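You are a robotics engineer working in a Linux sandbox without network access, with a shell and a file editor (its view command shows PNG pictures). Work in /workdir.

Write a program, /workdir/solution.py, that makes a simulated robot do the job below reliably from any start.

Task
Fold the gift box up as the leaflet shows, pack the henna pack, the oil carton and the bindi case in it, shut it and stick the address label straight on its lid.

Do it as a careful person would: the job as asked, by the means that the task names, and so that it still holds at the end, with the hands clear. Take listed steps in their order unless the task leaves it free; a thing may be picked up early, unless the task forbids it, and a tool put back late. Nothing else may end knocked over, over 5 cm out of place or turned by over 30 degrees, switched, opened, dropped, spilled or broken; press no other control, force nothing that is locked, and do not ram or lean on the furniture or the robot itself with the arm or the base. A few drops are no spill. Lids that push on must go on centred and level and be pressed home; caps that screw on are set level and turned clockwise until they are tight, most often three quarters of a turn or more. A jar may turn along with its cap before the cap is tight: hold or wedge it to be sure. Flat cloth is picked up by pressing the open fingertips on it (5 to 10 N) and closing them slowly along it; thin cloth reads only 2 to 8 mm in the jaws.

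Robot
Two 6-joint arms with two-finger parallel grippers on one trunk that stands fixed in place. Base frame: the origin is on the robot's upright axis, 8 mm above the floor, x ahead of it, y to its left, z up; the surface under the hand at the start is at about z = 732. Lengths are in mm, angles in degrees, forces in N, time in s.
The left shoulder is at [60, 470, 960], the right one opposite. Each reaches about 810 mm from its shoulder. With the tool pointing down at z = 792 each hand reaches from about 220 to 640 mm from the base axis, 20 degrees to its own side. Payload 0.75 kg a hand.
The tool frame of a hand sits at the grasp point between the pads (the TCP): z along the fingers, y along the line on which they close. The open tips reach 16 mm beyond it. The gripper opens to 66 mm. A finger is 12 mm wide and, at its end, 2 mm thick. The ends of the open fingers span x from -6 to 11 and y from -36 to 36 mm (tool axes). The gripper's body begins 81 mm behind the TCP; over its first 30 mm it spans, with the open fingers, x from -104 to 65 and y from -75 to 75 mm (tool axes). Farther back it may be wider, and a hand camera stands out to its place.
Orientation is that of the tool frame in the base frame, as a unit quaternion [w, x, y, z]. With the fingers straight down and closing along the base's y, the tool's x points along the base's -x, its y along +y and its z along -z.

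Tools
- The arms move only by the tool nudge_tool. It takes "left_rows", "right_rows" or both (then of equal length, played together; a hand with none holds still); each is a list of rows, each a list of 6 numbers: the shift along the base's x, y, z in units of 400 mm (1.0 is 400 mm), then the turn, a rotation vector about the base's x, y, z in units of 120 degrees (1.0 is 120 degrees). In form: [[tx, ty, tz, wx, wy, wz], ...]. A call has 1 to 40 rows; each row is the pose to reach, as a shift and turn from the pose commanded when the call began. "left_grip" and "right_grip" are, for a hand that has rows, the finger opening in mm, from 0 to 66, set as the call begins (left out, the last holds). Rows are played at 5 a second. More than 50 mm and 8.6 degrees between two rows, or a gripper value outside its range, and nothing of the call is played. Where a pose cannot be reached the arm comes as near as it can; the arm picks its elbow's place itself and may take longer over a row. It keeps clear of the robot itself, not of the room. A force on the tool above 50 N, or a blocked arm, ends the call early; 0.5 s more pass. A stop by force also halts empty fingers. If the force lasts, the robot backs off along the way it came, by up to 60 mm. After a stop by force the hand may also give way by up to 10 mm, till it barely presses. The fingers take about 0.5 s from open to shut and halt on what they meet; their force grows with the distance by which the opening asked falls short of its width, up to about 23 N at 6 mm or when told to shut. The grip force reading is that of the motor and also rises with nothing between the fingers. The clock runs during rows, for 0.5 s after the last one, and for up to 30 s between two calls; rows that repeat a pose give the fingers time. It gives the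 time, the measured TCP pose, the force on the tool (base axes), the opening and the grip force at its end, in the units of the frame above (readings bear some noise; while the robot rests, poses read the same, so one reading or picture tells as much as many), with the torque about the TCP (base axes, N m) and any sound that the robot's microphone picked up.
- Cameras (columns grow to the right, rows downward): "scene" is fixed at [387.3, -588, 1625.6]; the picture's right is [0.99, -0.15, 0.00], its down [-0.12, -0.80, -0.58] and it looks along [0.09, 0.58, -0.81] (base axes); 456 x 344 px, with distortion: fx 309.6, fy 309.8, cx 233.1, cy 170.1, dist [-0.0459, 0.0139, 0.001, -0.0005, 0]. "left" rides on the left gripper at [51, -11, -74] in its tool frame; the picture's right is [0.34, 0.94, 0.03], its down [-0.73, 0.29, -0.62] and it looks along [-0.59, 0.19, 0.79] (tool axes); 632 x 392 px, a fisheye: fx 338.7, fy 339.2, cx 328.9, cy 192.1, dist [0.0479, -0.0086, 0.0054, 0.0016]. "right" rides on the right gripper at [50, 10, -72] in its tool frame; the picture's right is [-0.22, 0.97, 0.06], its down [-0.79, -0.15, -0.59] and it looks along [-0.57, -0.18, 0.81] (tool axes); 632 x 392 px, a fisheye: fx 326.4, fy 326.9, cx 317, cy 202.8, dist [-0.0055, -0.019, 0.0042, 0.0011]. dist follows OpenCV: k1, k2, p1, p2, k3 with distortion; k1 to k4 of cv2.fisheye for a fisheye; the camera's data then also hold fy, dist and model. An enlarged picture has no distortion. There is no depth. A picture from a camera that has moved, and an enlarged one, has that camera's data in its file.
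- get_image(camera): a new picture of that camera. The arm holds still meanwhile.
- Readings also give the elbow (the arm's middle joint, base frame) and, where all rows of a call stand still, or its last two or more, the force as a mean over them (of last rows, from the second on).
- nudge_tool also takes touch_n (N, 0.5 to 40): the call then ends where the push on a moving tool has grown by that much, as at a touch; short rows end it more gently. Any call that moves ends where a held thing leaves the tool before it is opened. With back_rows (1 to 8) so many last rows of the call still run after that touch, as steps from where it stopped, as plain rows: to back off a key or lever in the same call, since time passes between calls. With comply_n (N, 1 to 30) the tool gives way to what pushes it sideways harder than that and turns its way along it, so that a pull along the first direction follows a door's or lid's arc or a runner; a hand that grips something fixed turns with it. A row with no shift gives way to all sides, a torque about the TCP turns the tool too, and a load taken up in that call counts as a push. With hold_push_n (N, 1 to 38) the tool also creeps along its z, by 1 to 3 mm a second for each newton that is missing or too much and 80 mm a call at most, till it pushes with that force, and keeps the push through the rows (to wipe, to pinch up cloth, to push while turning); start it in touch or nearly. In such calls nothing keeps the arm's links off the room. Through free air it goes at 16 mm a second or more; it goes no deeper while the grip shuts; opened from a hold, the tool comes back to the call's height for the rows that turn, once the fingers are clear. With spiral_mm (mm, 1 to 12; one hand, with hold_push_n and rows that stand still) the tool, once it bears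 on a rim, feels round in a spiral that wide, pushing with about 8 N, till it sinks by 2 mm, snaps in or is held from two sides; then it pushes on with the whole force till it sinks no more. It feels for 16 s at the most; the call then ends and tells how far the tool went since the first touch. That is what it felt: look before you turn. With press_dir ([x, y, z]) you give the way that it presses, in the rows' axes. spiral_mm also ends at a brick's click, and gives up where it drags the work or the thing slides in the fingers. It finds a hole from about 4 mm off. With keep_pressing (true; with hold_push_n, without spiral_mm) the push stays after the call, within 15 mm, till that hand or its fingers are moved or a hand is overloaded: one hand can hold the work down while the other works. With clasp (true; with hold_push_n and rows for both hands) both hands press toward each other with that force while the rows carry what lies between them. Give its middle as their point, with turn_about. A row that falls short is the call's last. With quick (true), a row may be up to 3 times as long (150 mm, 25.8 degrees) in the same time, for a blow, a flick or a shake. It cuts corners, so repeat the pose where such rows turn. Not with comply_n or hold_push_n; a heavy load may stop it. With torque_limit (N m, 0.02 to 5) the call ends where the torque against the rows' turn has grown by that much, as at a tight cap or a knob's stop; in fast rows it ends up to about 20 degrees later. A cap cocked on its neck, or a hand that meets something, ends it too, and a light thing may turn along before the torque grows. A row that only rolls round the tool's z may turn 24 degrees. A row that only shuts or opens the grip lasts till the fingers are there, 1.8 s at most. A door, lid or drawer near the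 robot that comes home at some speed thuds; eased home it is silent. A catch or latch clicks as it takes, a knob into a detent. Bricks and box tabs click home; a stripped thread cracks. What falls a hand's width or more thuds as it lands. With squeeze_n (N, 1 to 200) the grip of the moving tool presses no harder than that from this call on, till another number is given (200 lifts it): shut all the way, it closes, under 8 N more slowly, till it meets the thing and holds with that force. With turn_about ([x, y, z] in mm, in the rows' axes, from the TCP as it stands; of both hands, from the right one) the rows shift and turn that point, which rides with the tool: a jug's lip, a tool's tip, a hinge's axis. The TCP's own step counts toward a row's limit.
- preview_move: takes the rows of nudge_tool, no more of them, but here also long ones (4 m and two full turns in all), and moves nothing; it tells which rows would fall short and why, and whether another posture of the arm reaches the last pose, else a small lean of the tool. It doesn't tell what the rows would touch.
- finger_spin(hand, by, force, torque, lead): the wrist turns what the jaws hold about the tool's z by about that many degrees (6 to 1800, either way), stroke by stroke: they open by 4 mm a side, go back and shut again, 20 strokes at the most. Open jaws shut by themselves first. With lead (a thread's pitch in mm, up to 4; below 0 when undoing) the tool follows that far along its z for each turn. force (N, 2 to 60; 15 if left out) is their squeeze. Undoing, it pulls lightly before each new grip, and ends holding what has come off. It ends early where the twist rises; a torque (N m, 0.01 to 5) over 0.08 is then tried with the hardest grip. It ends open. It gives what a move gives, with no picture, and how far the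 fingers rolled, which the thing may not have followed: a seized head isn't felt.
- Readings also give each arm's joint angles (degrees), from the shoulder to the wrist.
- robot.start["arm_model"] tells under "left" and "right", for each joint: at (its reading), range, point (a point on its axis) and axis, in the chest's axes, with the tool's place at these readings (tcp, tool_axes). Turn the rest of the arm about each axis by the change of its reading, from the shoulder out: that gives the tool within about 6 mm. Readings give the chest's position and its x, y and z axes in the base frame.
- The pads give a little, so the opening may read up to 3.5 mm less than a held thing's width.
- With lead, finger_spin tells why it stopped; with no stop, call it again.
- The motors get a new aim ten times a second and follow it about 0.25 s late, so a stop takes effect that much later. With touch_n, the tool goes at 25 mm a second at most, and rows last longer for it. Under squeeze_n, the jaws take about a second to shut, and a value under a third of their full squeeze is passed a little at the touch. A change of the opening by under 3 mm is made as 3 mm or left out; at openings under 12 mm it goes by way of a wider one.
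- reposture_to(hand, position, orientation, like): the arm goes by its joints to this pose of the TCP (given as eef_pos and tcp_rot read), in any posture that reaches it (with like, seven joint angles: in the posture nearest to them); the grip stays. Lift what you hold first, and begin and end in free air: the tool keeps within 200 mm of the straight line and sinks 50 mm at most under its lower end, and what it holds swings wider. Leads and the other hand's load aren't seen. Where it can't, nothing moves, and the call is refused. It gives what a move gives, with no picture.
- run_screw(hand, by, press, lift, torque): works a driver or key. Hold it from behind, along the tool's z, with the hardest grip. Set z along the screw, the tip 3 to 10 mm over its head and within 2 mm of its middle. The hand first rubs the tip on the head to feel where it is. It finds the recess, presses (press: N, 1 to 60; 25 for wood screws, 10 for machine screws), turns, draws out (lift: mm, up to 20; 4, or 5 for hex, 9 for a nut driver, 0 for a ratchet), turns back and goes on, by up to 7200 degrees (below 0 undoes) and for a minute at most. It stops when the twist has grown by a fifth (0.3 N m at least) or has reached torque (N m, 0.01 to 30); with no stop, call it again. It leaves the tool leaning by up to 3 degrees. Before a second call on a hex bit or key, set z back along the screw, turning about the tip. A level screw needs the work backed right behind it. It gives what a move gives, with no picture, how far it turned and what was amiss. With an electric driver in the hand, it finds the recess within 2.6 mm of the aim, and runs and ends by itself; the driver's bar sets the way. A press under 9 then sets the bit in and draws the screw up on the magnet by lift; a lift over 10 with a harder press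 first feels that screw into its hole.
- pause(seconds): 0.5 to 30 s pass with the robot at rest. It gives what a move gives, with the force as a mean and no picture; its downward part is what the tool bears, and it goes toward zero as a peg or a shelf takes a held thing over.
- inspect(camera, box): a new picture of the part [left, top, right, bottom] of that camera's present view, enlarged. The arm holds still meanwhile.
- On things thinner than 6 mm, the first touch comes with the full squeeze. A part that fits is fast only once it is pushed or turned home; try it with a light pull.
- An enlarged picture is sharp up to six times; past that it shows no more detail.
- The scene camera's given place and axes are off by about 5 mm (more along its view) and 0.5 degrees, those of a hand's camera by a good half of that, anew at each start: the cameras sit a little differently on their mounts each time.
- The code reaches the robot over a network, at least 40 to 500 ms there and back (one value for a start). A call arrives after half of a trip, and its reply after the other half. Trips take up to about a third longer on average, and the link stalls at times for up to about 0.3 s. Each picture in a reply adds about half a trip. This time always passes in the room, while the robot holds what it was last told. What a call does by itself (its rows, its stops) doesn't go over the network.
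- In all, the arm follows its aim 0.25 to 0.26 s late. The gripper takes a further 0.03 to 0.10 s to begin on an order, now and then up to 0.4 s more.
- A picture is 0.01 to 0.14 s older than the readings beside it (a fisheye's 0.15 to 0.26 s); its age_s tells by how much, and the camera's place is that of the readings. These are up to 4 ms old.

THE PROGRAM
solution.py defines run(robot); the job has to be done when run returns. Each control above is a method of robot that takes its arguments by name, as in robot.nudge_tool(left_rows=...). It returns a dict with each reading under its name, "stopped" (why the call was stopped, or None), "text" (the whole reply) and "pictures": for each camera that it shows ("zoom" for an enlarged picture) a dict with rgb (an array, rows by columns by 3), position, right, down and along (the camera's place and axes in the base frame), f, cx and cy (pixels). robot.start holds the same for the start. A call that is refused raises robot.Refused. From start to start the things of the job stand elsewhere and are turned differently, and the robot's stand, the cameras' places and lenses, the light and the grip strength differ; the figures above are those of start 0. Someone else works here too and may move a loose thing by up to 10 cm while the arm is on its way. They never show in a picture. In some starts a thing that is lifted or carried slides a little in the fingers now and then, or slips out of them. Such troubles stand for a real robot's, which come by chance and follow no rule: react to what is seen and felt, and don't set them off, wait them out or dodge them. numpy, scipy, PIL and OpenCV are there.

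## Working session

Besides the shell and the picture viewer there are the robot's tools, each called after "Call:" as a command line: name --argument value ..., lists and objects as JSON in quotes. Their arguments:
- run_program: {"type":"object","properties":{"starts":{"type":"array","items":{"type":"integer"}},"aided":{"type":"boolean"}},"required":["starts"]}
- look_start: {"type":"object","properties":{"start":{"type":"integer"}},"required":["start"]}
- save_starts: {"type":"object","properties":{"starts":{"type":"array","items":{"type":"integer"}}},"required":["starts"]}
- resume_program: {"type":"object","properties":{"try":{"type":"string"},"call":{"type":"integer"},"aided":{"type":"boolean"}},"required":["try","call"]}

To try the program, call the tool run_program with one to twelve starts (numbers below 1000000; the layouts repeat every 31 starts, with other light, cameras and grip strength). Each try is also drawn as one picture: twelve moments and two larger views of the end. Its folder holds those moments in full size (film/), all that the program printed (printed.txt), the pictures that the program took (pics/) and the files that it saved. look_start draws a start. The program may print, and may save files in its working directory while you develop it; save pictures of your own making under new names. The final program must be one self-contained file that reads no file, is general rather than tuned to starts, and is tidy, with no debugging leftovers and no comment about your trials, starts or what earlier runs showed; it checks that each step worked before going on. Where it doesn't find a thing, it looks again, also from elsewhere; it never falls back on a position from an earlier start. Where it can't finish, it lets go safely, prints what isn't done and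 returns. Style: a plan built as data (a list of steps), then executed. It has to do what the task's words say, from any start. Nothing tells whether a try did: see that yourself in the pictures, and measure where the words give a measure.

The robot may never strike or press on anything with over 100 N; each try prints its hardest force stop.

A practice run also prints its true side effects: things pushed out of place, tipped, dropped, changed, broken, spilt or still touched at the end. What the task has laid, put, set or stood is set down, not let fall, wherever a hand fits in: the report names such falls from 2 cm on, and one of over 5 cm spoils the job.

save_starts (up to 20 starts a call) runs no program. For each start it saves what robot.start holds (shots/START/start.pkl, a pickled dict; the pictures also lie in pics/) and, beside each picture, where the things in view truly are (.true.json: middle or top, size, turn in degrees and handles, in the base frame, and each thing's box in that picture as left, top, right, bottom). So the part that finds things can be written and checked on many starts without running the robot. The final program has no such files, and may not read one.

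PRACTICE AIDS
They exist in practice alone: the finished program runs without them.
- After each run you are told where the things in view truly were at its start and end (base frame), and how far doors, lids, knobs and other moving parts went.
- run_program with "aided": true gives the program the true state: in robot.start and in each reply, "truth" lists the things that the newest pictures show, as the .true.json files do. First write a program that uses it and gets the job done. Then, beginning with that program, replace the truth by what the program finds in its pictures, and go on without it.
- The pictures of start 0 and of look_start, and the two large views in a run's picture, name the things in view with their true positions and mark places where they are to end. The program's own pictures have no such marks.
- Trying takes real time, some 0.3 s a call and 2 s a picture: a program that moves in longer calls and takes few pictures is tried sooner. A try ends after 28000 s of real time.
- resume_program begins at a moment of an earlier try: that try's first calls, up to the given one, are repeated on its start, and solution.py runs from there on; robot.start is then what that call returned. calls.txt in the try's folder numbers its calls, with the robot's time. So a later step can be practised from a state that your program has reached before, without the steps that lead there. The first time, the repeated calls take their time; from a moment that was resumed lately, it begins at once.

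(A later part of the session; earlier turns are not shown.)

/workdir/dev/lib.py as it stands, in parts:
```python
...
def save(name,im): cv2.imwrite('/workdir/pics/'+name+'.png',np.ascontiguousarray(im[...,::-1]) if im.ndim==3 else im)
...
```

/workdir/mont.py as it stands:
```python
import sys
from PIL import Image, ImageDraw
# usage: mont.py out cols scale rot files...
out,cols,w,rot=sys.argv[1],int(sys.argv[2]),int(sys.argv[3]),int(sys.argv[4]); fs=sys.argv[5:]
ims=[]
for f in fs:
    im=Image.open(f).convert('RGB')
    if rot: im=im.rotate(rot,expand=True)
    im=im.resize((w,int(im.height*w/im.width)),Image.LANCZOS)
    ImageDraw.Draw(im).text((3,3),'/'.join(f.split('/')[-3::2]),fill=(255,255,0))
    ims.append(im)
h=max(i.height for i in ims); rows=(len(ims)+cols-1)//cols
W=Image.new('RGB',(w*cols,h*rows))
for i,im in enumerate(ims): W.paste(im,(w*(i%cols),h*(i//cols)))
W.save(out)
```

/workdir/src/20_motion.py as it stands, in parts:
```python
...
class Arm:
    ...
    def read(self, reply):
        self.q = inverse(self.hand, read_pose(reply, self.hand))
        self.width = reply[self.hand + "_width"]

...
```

View /workdir/runs/112_start88/film.png

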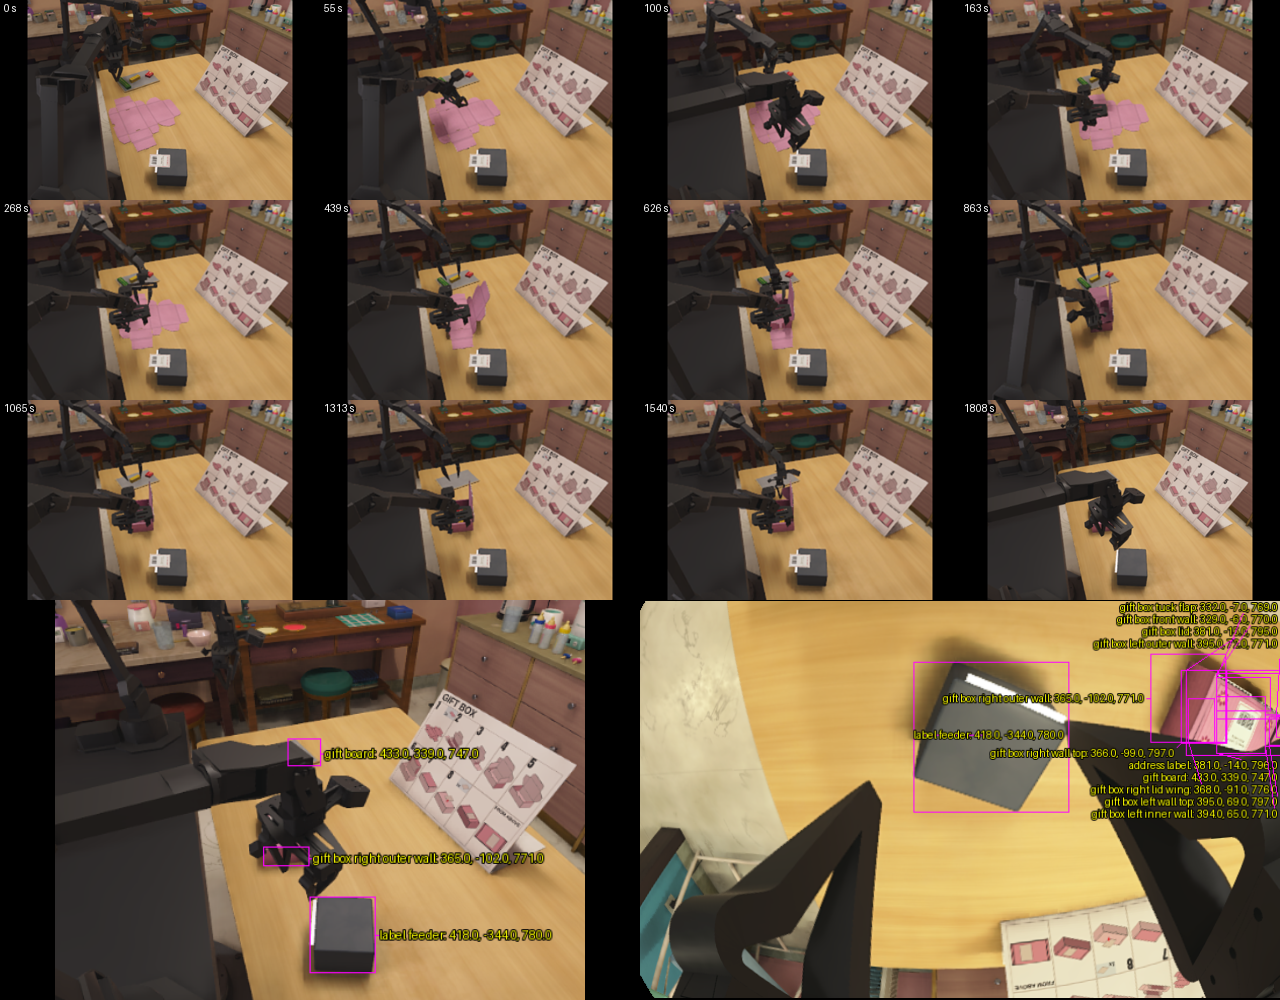

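```bash
cd /workdir && cat > dev/verify.py <<'E'
import sys,glob,os,subprocess
run=sys.argv[1]; ins=[];end=[]
for d in sorted(glob.glob(f'runs/{run}_start*'),key=lambda d:int(d.split('start')[1])):
    p=sorted((int(os.path.basename(f).split('_')[0]),f) for f in glob.glob(d+'/pics/*.png'))
    c=[b[1] for a,b in zip(p[:-8],p[1:-7]) if 'left' in a[1] and 'left' in b[1] and b[0]-a[0]<=4]
    ins.append(c[-1]); end.append([f for n,f in p if 'left' in f][-2])
subprocess.run(['python3','mont.py','/tmp/in.png','3','520','0']+ins); subprocess.run(['python3','mont.py','/tmp/end.png','3','520','0']+end)
E
python3 dev/verify.py 112
```

```text
(no output)
```

View /tmp/in.png

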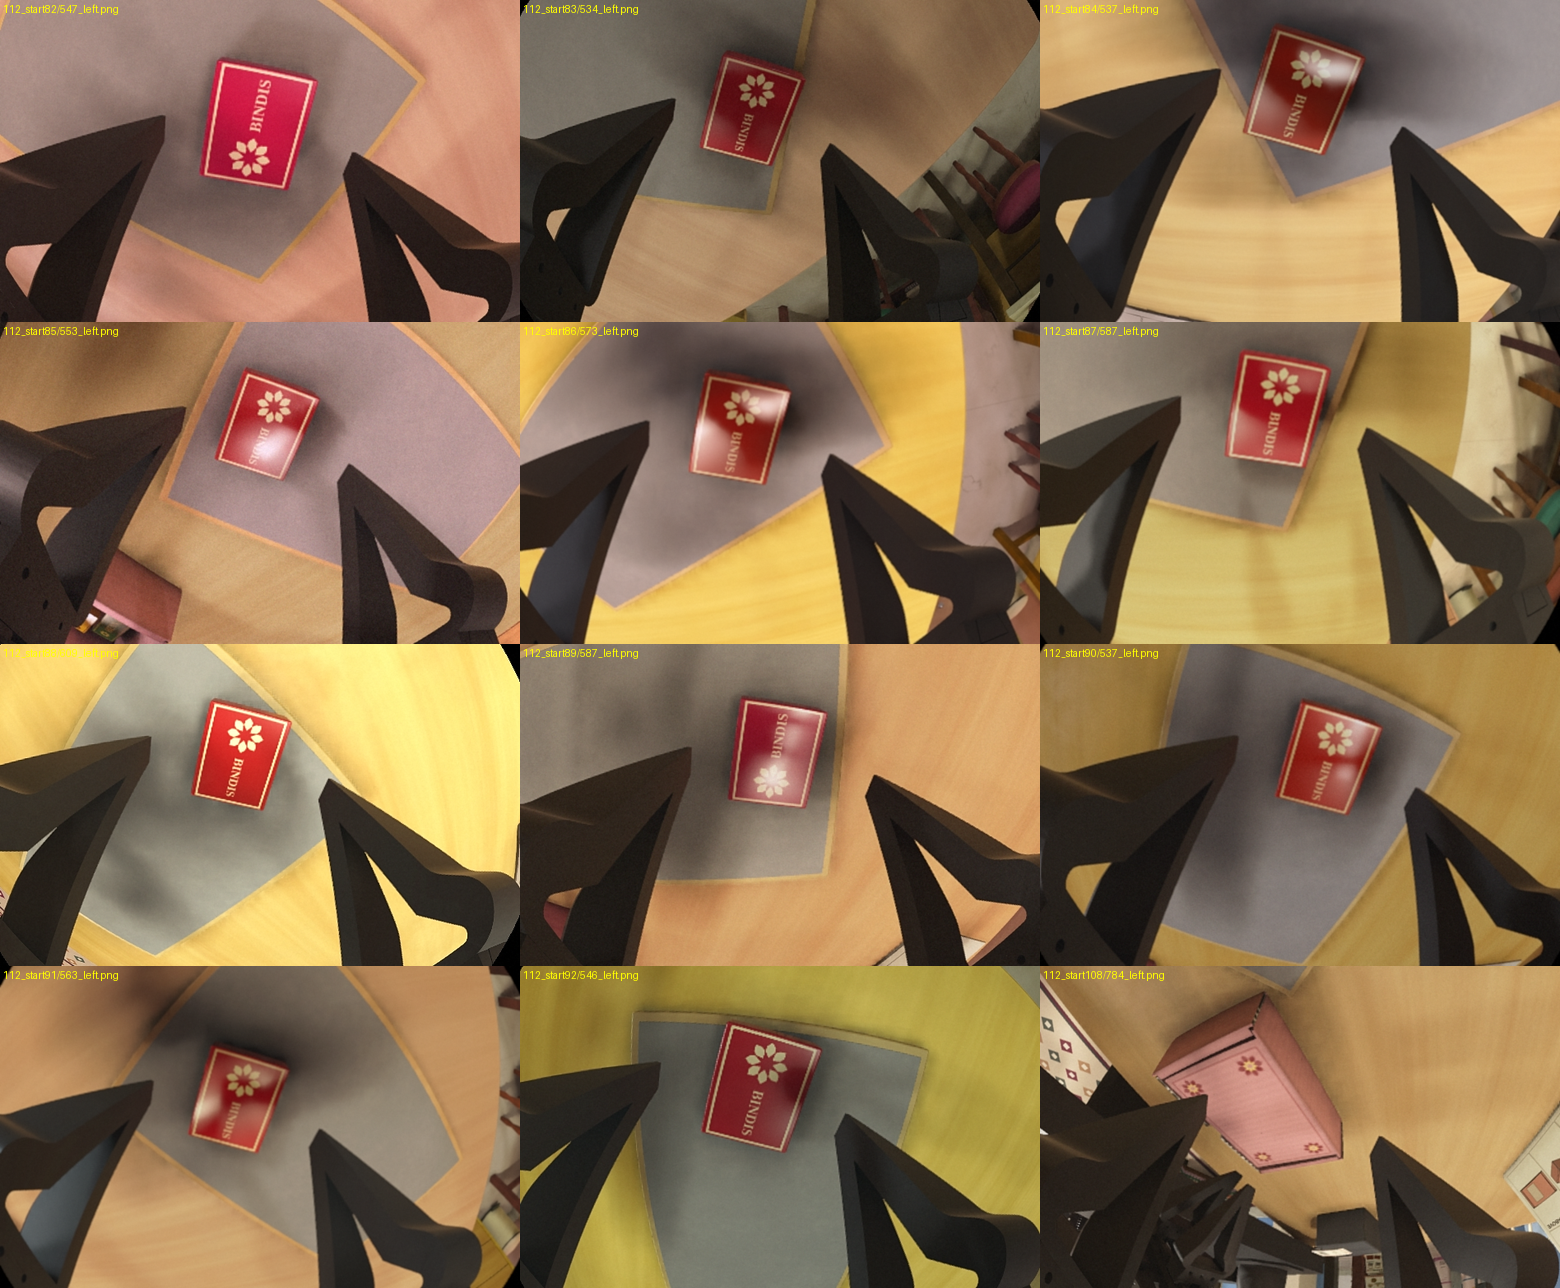

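View /tmp/end.png

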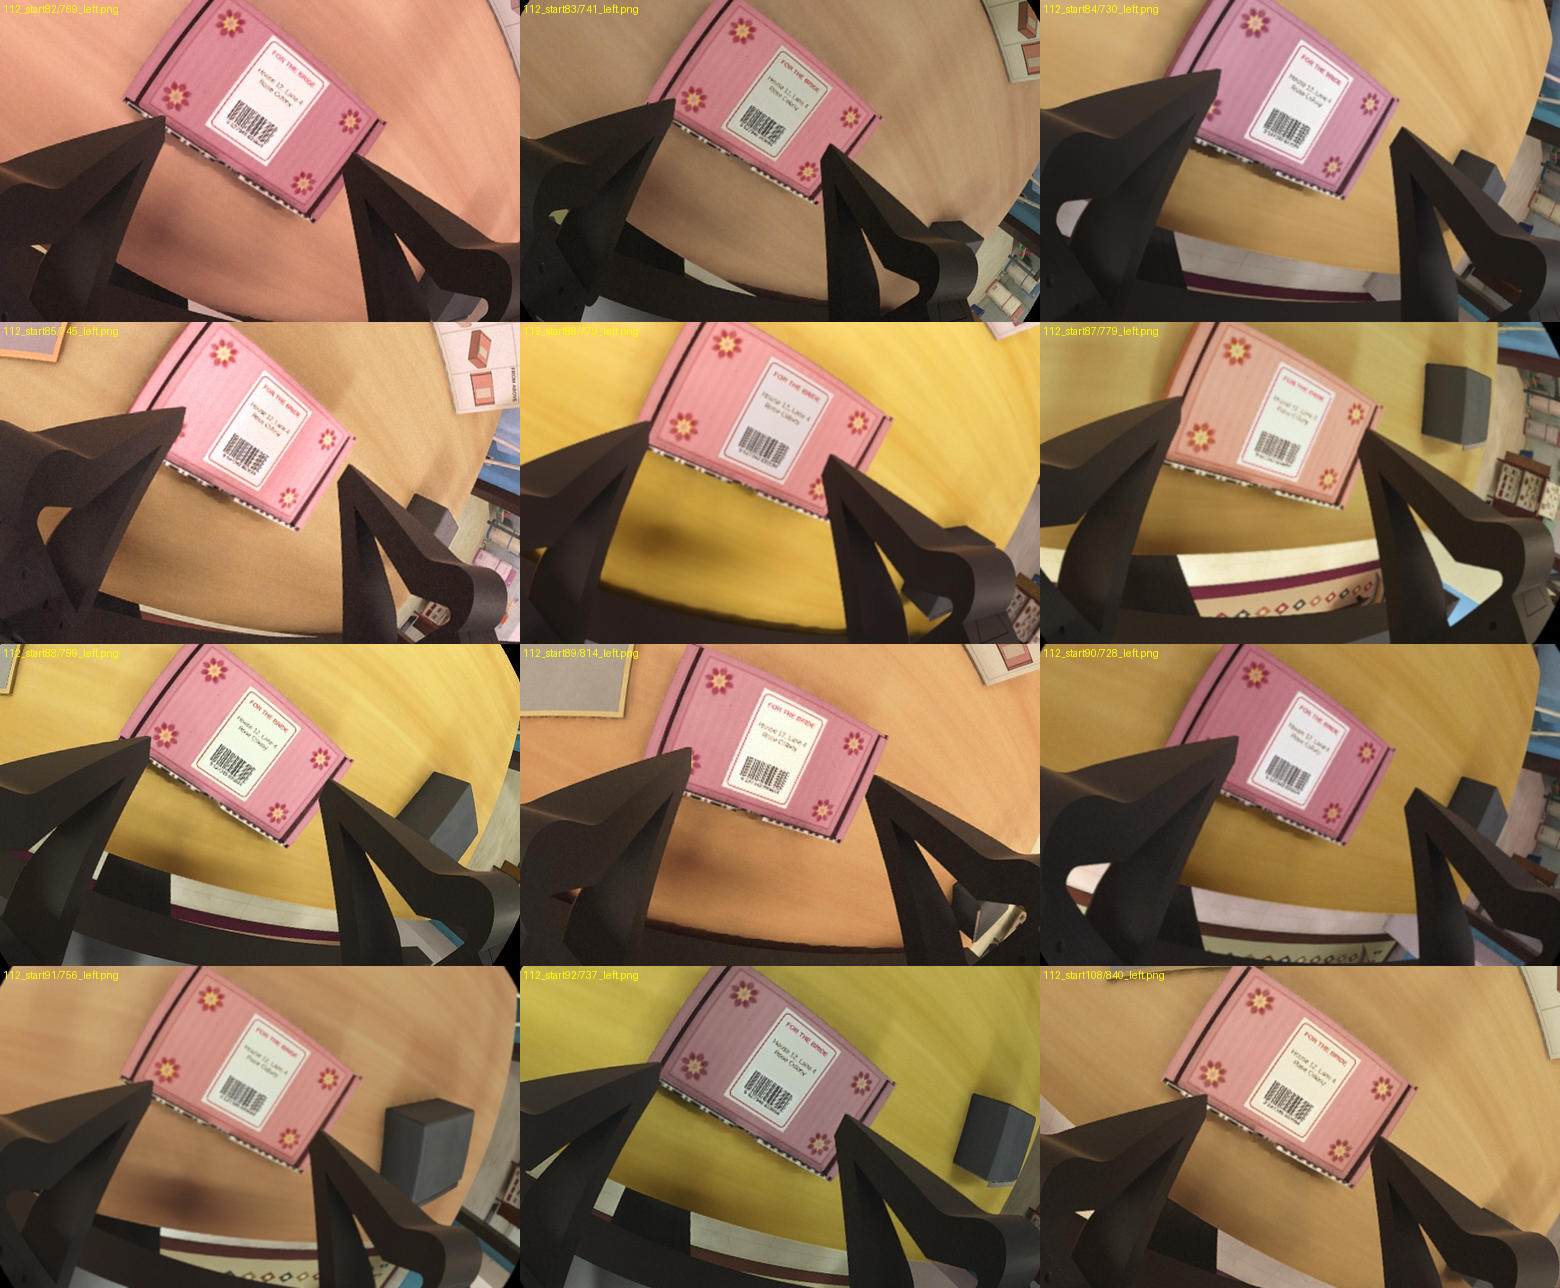

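```bash
cd /workdir && python3 - <<'E'
s=open('dev/verify.py').read()
s=s.replace("c=[b[1] for a,b in zip(p[:-8],p[1:-7]) if 'left' in a[1] and 'left' in b[1] and b[0]-a[0]<=4]","c=[n[1] for z,a,b,n in zip(p,p[1:],p[2:],p[3:-7]) if all('left' in k[1] for k in (z,a,b)) and 'right' in n[1] and b[0]-z[0]<=8]").replace("'3','520'","'4','390'")
open('dev/verify.py','w').write(s)
E
python3 dev/verify.py 112
```

```text
(no output)
```

View /tmp/in.png

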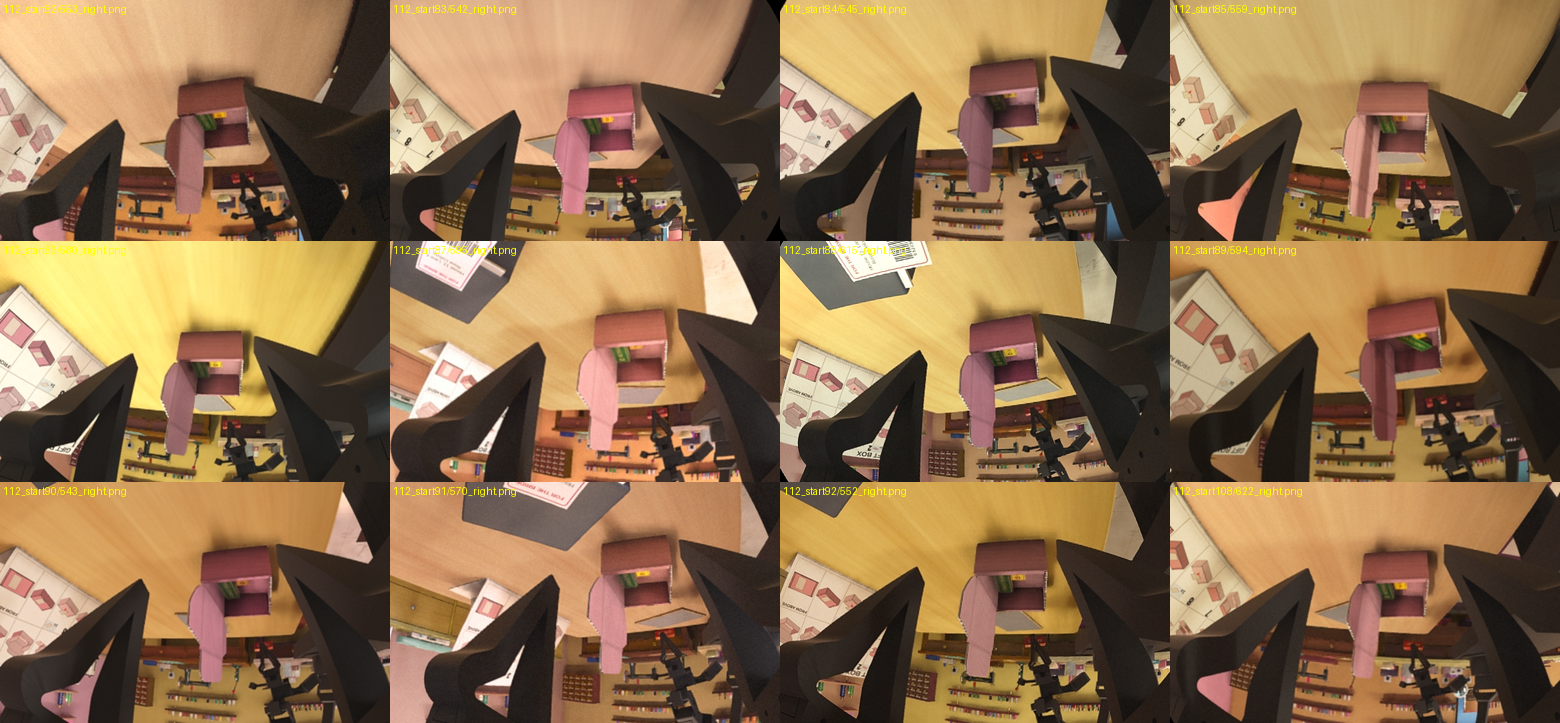

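```bash
cd /workdir && python3 - <<'E'
s=open('dev/verify.py').read()
s=s.replace("c=[n[1] for z,a,b,n in zip(p,p[1:],p[2:],p[3:-7])","c=[m[1] for z,a,b,n,m in zip(p,p[1:],p[2:],p[3:-7],p[6:])")
open('dev/verify.py','w').write(s)
E
python3 dev/verify.py 112
```

```text
(no output)
```

View /tmp/in.png

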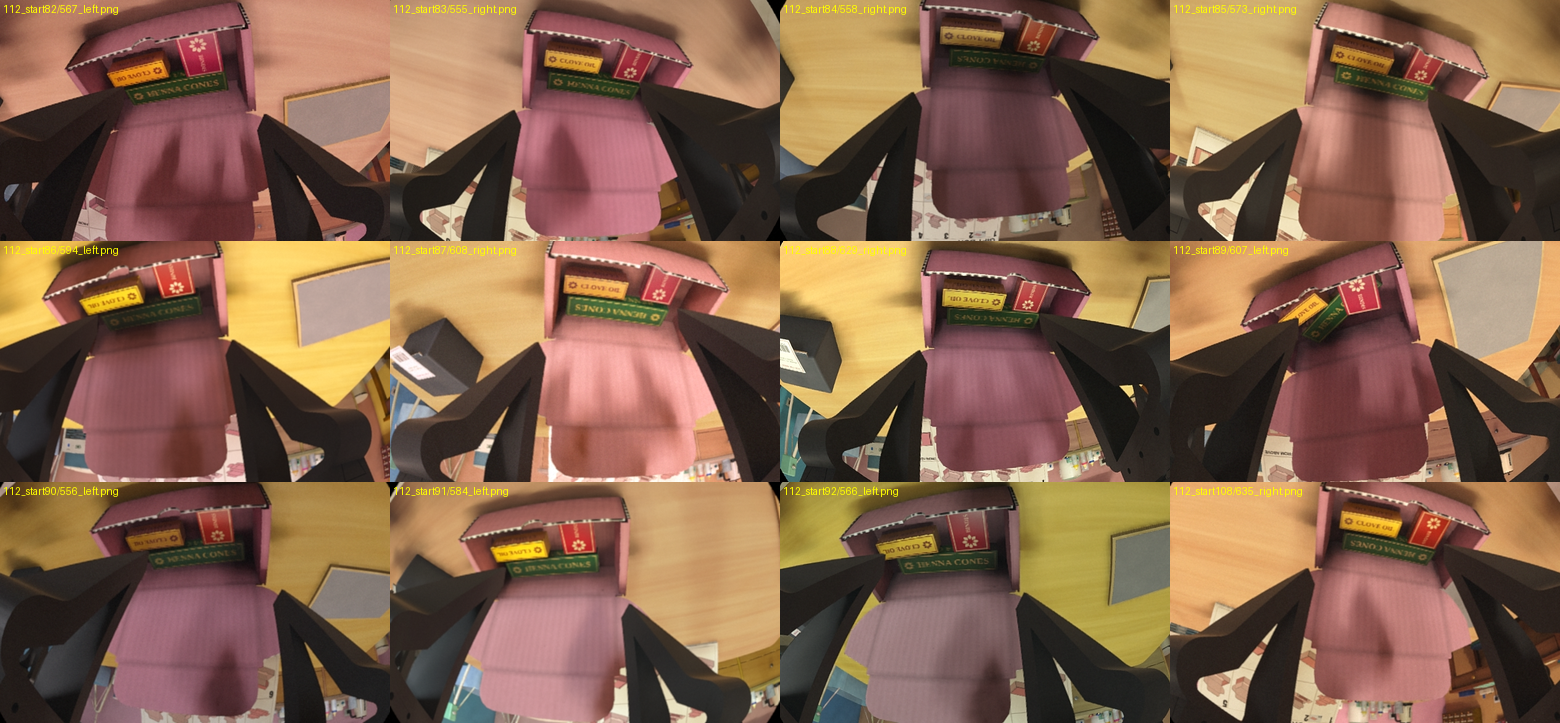

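```bash
cd /workdir && cat src/60_pack* | sed -n 1,135p; ls runs/112_start89/pics | grep png | awk -F_ '$1>470 && $1<610' | tr '\n' ' '
```

```text
    # ------------------------------------------------------------ packing

    def way_in(self, slot, along, width=30):
        """Waypoints that bring a gift to its slot, tilted so that the hand clears the walls and the open lid."""
        x, y, roll, tilt, slide = slot
        r = attitude(tilt, 0, roll) @ ry(along) if roll == -90 else attitude(8, tilt, roll)
        low = vec(x, y, CARD + 4 + GRASP_HEIGHT + width / 2 * abs(sin(tilt)))
        descent = (70, slide), (35, slide), (12, 0), (0, 0), (0, slide)
        return ([at(point, attitude(15, 0, roll) @ ry(along * (roll == -90))) for point in ((-30, 185, 100), (-25, 60, 100))]
                + [at(low - distance * r[:, 2] + (shift, 0, 0), r) for distance, shift in descent])

    def best_grasp(self, gift, slot):
        """The most upright fingertip pose that takes a gift by its long sides, and its lean along the gift."""
        arm, obstacles, found = self.arms["left"], self.obstacles(), []
        leans = [along for along in ((0, -8, 8, -16, 16) if slot[2] == -90 else (8, 0, 16))
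                 if all(arm.reaches(self.placed("left", waypoint)[:2]) for waypoint in self.way_in(slot, along))]
        for turn, along, across in itertools.product((0, 180), leans, (0, -6, 6, -12, 12, -18, 18)):
            rotation = gift.pose[1] @ rz(turn) @ rx(across) @ ry(along) @ DOWN
            position = gift.pose[0] + (GRASP_HEIGHT - gift.size[2] / 2 + abs(sin(across)) * gift.size[1] / 2) * UP
            way = [(position + z * UP, rotation) for z in (0, 40, 80)]
            if all(arm.reaches(pose, 2) for pose in way):
                cramped = max(0, 10 - min(clearance(pose, obstacles) for pose in way))
                twisted = abs(arm.joints_for(way[0])[5] + 60)
                found.append((abs(along - leans[0]) + 2 * abs(across) + 3 * cramped + twisted / 40, way[0], along))
        if not found:
            raise Failed(f"the {gift.name} is out of reach")
        return min(found, key=lambda entry: entry[0])[1:]

    def approach(self, name, slot):
        """Bring the open fingers over a gift; if it is no longer under them, find it anew."""
        gift = self.find(name)
        for _ in range(3):
            if self.in_box(name):
                raise Failed(f"the {name} lies in the box already")
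            (position, rotation), along = self.best_grasp(gift, slot)
            self.travel("left", (position, rotation), 90)
            self.rig.move({"left": [(position + 40 * UP, rotation)]}, 120, dwell=1)
            seen, (share,) = fit_block([self.rig.look("left")], gift, (3, 3, 0.01, 0.01, 0.01, 3, 0.01, 0.01, 0.01))
            log('  hover', seen.pose[0] - gift.pose[0], share)  # DEV
            if share > 0.3 and np.linalg.norm(seen.pose[0] - gift.pose[0]) < 5:
                break
            before, gift = gift, self.find(name)
            if np.linalg.norm(before.pose[0] - gift.pose[0]) < 4:
                self.travel("left", (position, rotation), 90)
                break
        return gift, (position, rotation), along

    def in_box(self, name):
        return name in self.things and np.all(np.abs(apply(invert(self.box), self.things[name].pose[0])[:2]) < (52, 88))

    def holds(self, gift):
        return gift.size[1] - 7 < self.arms["left"].width < gift.size[1] + 13

    def check_hold(self, gift):
        if not self.holds(gift):
            del self.things[gift.name]
            raise Failed(f"the {gift.name} slipped out of the fingers")

    def watch_box(self):
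        """Set the right hand's camera on the box; gives a test of whether the box is still where it was."""
        self.move("right", [at((-15, 270, 150), attitude(10, 28, -90))], 150, grip=66, dwell=1)
        view = self.rig.look("right")
        state = refine_box([view], self.box, self.angles, [])
        edges = Edges(view, *state)
        shown = edges.evidence(*state) > 0

        def unmoved():
            edges.view = self.rig.look("right")
            log('  watch %.0f of %d' % (edges.evidence(*state)[shown].sum(), shown.sum()))  # DEV
            return edges.evidence(*state)[shown].sum() >= 0

        return unmoved

    def pack(self, name, slot):
        box_unmoved = self.watch_box()
        gift, (position, rotation), along = self.approach(name, slot)
        above = position + 80 * UP, rotation
        self.rig.move({"left": [(position + 30 * UP, rotation)]}, 100, {"left": min(66, gift.size[1] + 21)}, 1)
        self.rig.move({"left": [(position, rotation)]}, 50, dwell=1)
        self.rig.move({"left": [(position, rotation)]}, grips={"left": 0}, dwell=6, squeeze_n=GENTLE_GRIP)
        if not self.holds(gift):
            raise Failed(f"the fingers missed the {name}")
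        try:
            self.rig.move({"left": [above]})
            self.check_hold(gift)
            self.put(gift, slot, along, box_unmoved)
        except Failed:
            if self.holds(gift) and name in self.things:
                self.travel("left", above, 90, load=gift.size[0])
                self.rig.move({"left": [above, (position + 2 * UP, rotation)]}, 60)
            raise

    def put(self, gift, slot, along, box_unmoved):
        arm = self.arms["left"]
        width = arm.width + 1
        way = self.way_in(slot, along, width)
        self.travel("left", self.placed("left", way[0]), 90, load=gift.size[0])
        if not box_unmoved():
            raise Failed("the box has moved")
        for path, speed in ((way[:1], 100), (way[1:4], 100), (way[4:], 40)):
            self.move("left", path, speed, dwell=1)
            self.check_hold(gift)
            if np.linalg.norm(arm.tip[0] - arm.goal[0]) > 12:
                self.move("left", way[3::-1], 60)
                raise Failed(f"something is in the {gift.name}'s way")
        self.rig.grip("left", np.hypot(width, gift.size[2]) + 2.5, squeeze_n=200)
        del self.things[gift.name]
        self.move("left", way[3:4], 40)
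        self.move("left", way[2::-1], 140)

    def packed(self, name):
        """Whether a gift's colour shows in the box."""
        views, size = self.survey({}), USUAL_SIZES[name]
        inside = apply(self.box, list(itertools.product(range(-46, 47, 2), range(-76, 77, 2), (CARD + size[2],))))
        card = apply(self.box, list(itertools.product((50,), range(-60, 61, 10), range(40, 111, 10))))
        areas = [4 * np.nansum(sample(tinted(view, name, card), view.project(inside))) for view in views]
        log('  packed', name, vec(*areas) / size[0] / size[1])  # DEV
        return self.in_box(name) or max(areas) > 0.18 * size[0] * size[1]

    # ------------------------------------------------------------ shutting

    def lid_crease(self, point, flat, lid=None):
        pose = panel_poses(self.angles if lid is None else dict(self.angles, lid=lid))["lid"]
        return Hinge(apply(pose, vec(*point, CARD / 2)), pose[1] @ vec(*flat, 0), pose[1] @ UP), pose[1] @ ry(90)

    def twist(self, starts, hinge, r, radius, angle):
        """Take a free panel, which stands at its start angle, in each hand; then bend them over in turn."""
        def spot(a, back=0.0):
            return at(hinge.behind(a, radius, 0), matrix_of(a * np.cross(hinge.flat, hinge.square)) @ r, (2, 0, back - 6))

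        for hand, start in starts.items():
            self.move(hand, [spot(start, 50)], 140, grip=40)
            self.move(hand, [spot(start)], 80)
            self.rig.grip(hand, 0)
477_left.png 478_right.png 480_right.png 483_right.png 486_left.png 489_left.png 492_left.png 495_left.png 498_left.png 502_left.png 508_right.png 518_left.png 519_right.png 521_left.png 524_right.png 527_left.png 531_left.png 534_left.png 537_left.png 540_left.png 543_left.png 546_left.png 552_right.png 563_left.png 564_right.png 566_left.png 569_right.png 572_left.png 575_left.png 578_left.png 581_left.png 584_left.png 587_left.png 594_right.png 604_left.png 605_right.png 607_left.png 
```

```bash
cd /workdir && d=runs/112_start89/pics; python3 mont.py /tmp/m.png 3 520 0 $d/480_right.png $d/483_right.png $d/498_left.png $d/502_left.png $d/508_right.png $d/521_left.png $d/566_left.png $d/604_left.png $d/607_left.png
```

```text
(no output)
```

View /tmp/m.png

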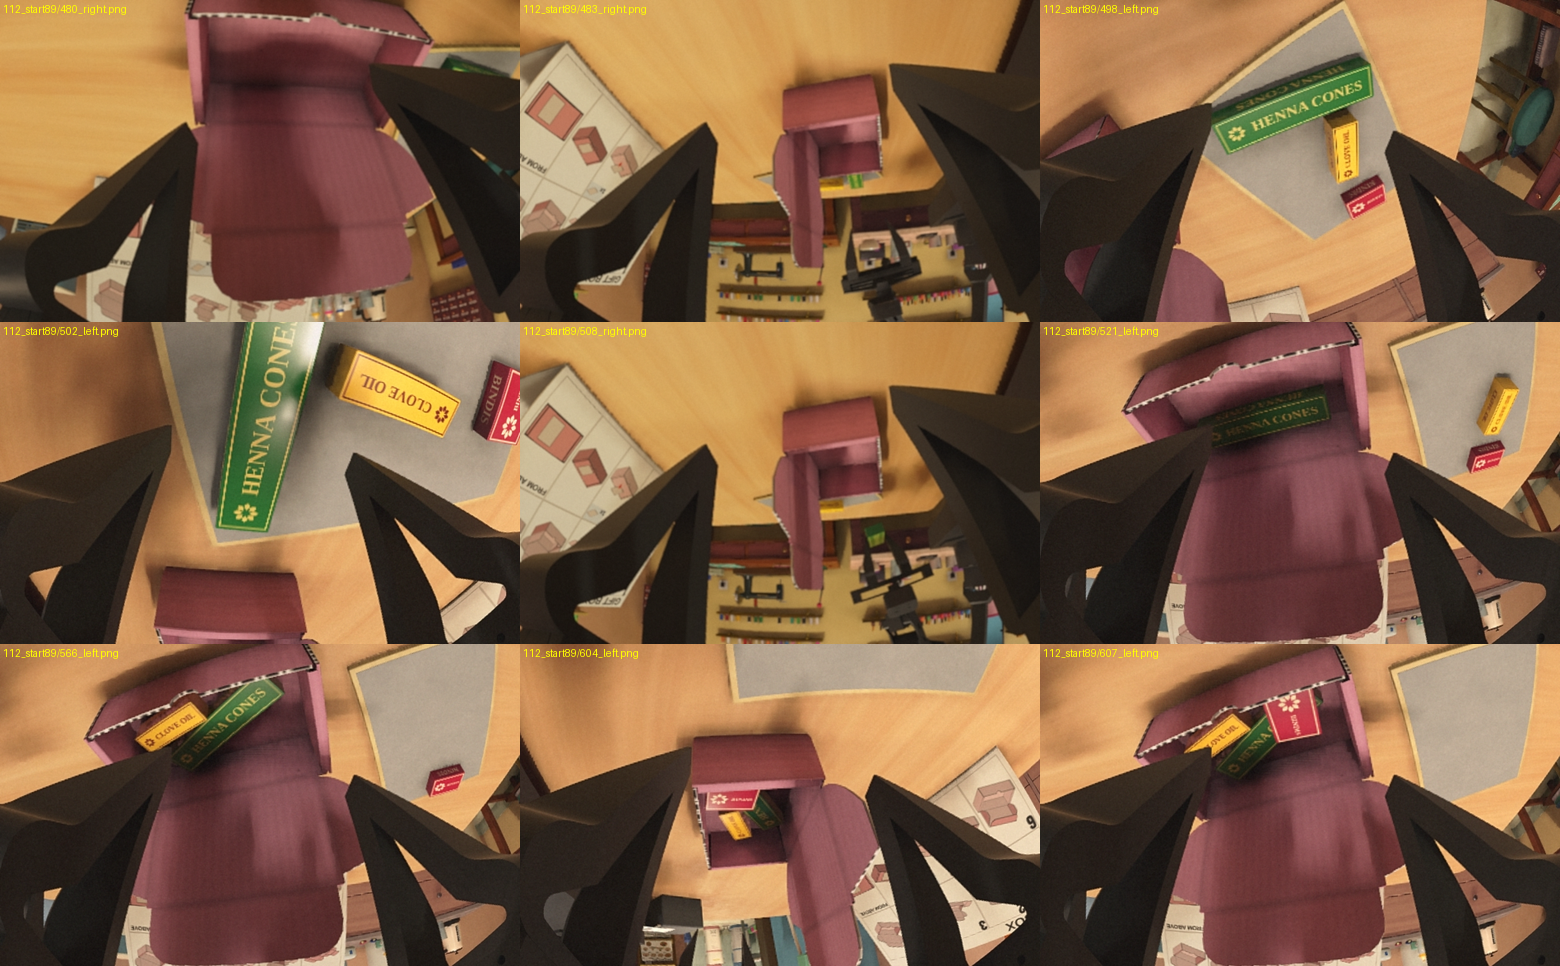

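```bash
cd /workdir && ls runs/112_start86/pics | grep png | awk -F_ '$1>455 && $1<570' | tr '\n' ' '; python3 - <<'E'
from PIL import Image, ImageDraw
import glob,os
def seq(d):
    p=sorted((int(os.path.basename(f).split('_')[0]),f) for f in glob.glob(d+'/pics/*.png'))
    k=[i+3 for i,(z,a,b,n) in enumerate(zip(p,p[1:],p[2:],p[3:-7])) if all('left' in k[1] for k in (z,a,b)) and 'right' in n[1] and b[0]-z[0]<=8][-3:]
    return [p[k[0]][1],p[k[0]+1][1],p[k[1]][1],p[k[1]+1][1]]
W=Image.new('RGB',(1600,880))
for r,d in enumerate(('runs/112_start89','runs/112_start86')):
    for c,f in enumerate(seq(d)):
        im=Image.open(f).convert('RGB').crop((250,60,540,380) if 'right' in f else (160,70,430,370)).resize((400,440),Image.LANCZOS); ImageDraw.Draw(im).text((3,3),f,fill=(255,255,0)); W.paste(im,(400*c,440*r))
W.save('/tmp/m.png')
E
```

```text
465_left.png 466_right.png 468_right.png 471_right.png 475_left.png 478_left.png 481_left.png 484_left.png 487_left.png 490_left.png 496_right.png 507_left.png 508_right.png 510_left.png 513_right.png 516_left.png 519_left.png 522_left.png 525_left.png 529_left.png 532_left.png 538_right.png 548_left.png 549_right.png 551_left.png 554_right.png 558_left.png 561_left.png 564_left.png 567_left.png 
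```

View /tmp/m.png

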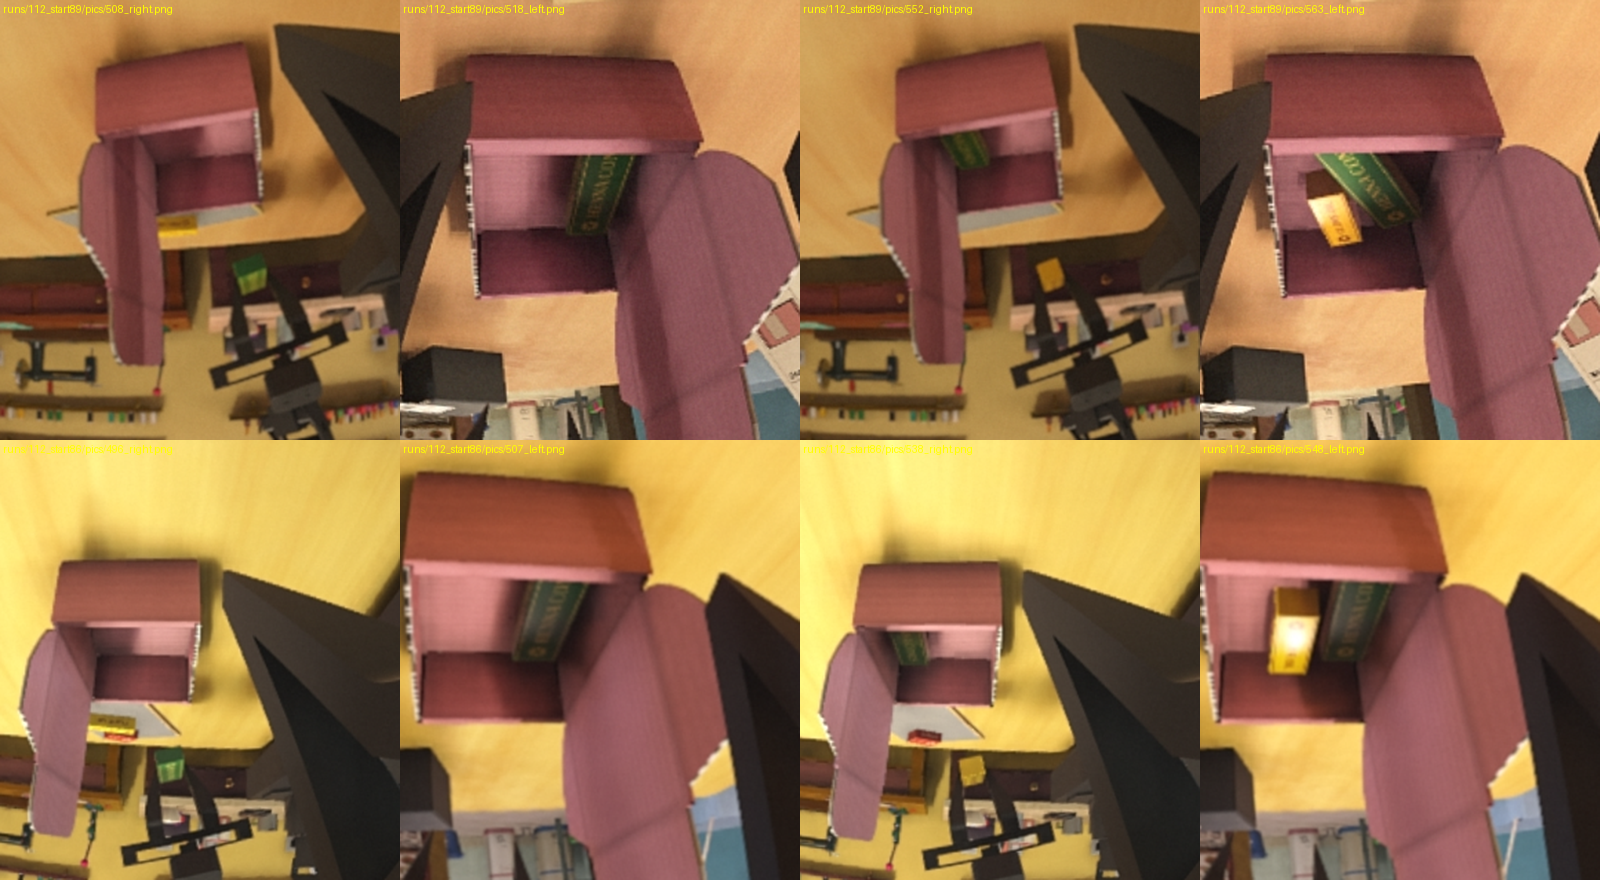

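```bash
cd /workdir; sed -n 28,50p dev/hooks.py | cut -c1-260; ./V 109_start58 19 19 200 | tail -22
```

```text
    s=tstate().replace(', ',',').replace('?','').split(); old=getattr(Dev,'last',[]); Dev.last=s
    return ' '.join(x for x in s if x not in old)
_play=Rig.play
def play(self,call):
    try: return _play(self,call)
    finally:
        o=self.reply; s='#%d'%Dev.calls
        Dev.rec.append(dict(call=Dev.calls,o={k:v for k,v in o.items() if k!='pictures'},arms={h:dict(q=a.q,aim=a.aim,cmd=a.command,heading=a.heading,sag=a.sag,friction=a.friction,tip=a.tip,goal=a.goal) for h,a in self.arms.items()},hands=[h for h in HANDS if 
        Dev.states[str(Dev.calls)]=freeze()
        box=getattr(Dev.job,'box',None)
        for h in HANDS:
            if h+'_rows' in call:
                a=self.arms[h]; fr=invert(box) if box is not None else (np.zeros(3),np.eye(3))
                g=apply(fr,a.goal[0]); s+=' %s %s e%s F%s w%.0f'%(h[0].upper(),g.round(0),(apply(fr,a.tip[0])-g).round(1),(fr[1]@o[h+'_contact_force']).round(0),a.width)
        _L,_R=self.arms['left'],self.arms['right']; _g=hand_gap(_L.tip,_L.width,_R.tip,_R.width)
        if _g[0]<8: s+=' GAP %.0f %s'%_g
        notes=[l for l in o['text'].split('\n') if not l.startswith(('clock','left_','right_','chest','left joints','right joints'))]
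        import re
        if not Dev.quiet or notes: log(re.sub(r' +',' ',s).replace('. ',' ').replace('.]',']').replace('[ ','['),'|',tchange(),[n[:70] for n in notes] or '')
Rig.play=play
_look=Rig.look
def look(self,c,*a,**k):
    v=_look(self,c,*a,**k)
  place [375.     0.   739.56] 0 cost 0 now 0
#494 R [-15 -270 150] e[-0.4 1.5 2.6] F[4 2 -0] w66 |  
  match oil carton [0.97 0.7  0.84 0.54] [66.06 22.29 20.04]
  found oil carton err [-0.4  0.1 -0.5] 0.1 [ 0.1 -0.7 -1. ]
#512 L [71 250 94] e[1.3 2 0.2] F[-4 2 -0] w66 |  
#513 L [71 250 53] e[-0.9 2 0 ] F[0 -0 2] w66 |  
  hover [ 0.33 -0.05  0.  ] 1.0
#515 L [71 250 43] e[-0.5 2.4 0.1] F[1 0 0] w44 |  
#516 L [71 250 13] e[0.4 2 -0.1] F[1 1 2] w44 |  
#517 L [71 250 13] e[-0.5 2.4 -1.1] F[-0 1 2] w23 |  
#518 L [71 250 93] e[0.6 1.4 -0.6] F[1 -1 -2] w23 |  
#519 L [-30 185 100] e[-1 0.4 0.4] F[4 -3 -2] w23 |  
  watch 114 of 118
#521 L [-30 185 100] e[-0.9 0.4 0.5] F[4 -4 -2] w23 |  
#522 L [-9 -34 49] e[-3.5 2.1 -2.1] F[-4 8 1] w23 |  
#523 L [-2 -34 14] e[-1.7 -0.7 1.1] F[-6 8 1] w23 |  
#524 L [-2 -34 14] e[-0.7 -1 1.2] F[-5 7 2] w33 | box[374,-5,740] lid=-2 
#525 L [-9 -34 49] e[0.1 0.8 -2.5] F[4 -7 -2] w33 |  
#526 L [-30 185 100] e[1.4 0.2 1.8] F[3 -4 -2] w33 |  
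  seen [374.   1.] -0.1 err [-1.6  1.4] -0.4 Lw 0/-8 Lt 90/80 Li 90/99
  packed oil carton [1.24 0.58 1.11]
== checkpoint s20 call 534 t 1180 cpu 58 box[374, -5, 740] y0 t0 F=89? B=89? lid=-2? Lfe=89 Lbe=89? Lo=90 Lt=80 Li=99 Lw=-8 Rfe=89 Rbe=89 Ro=90 Rt=90 Ri=90
```

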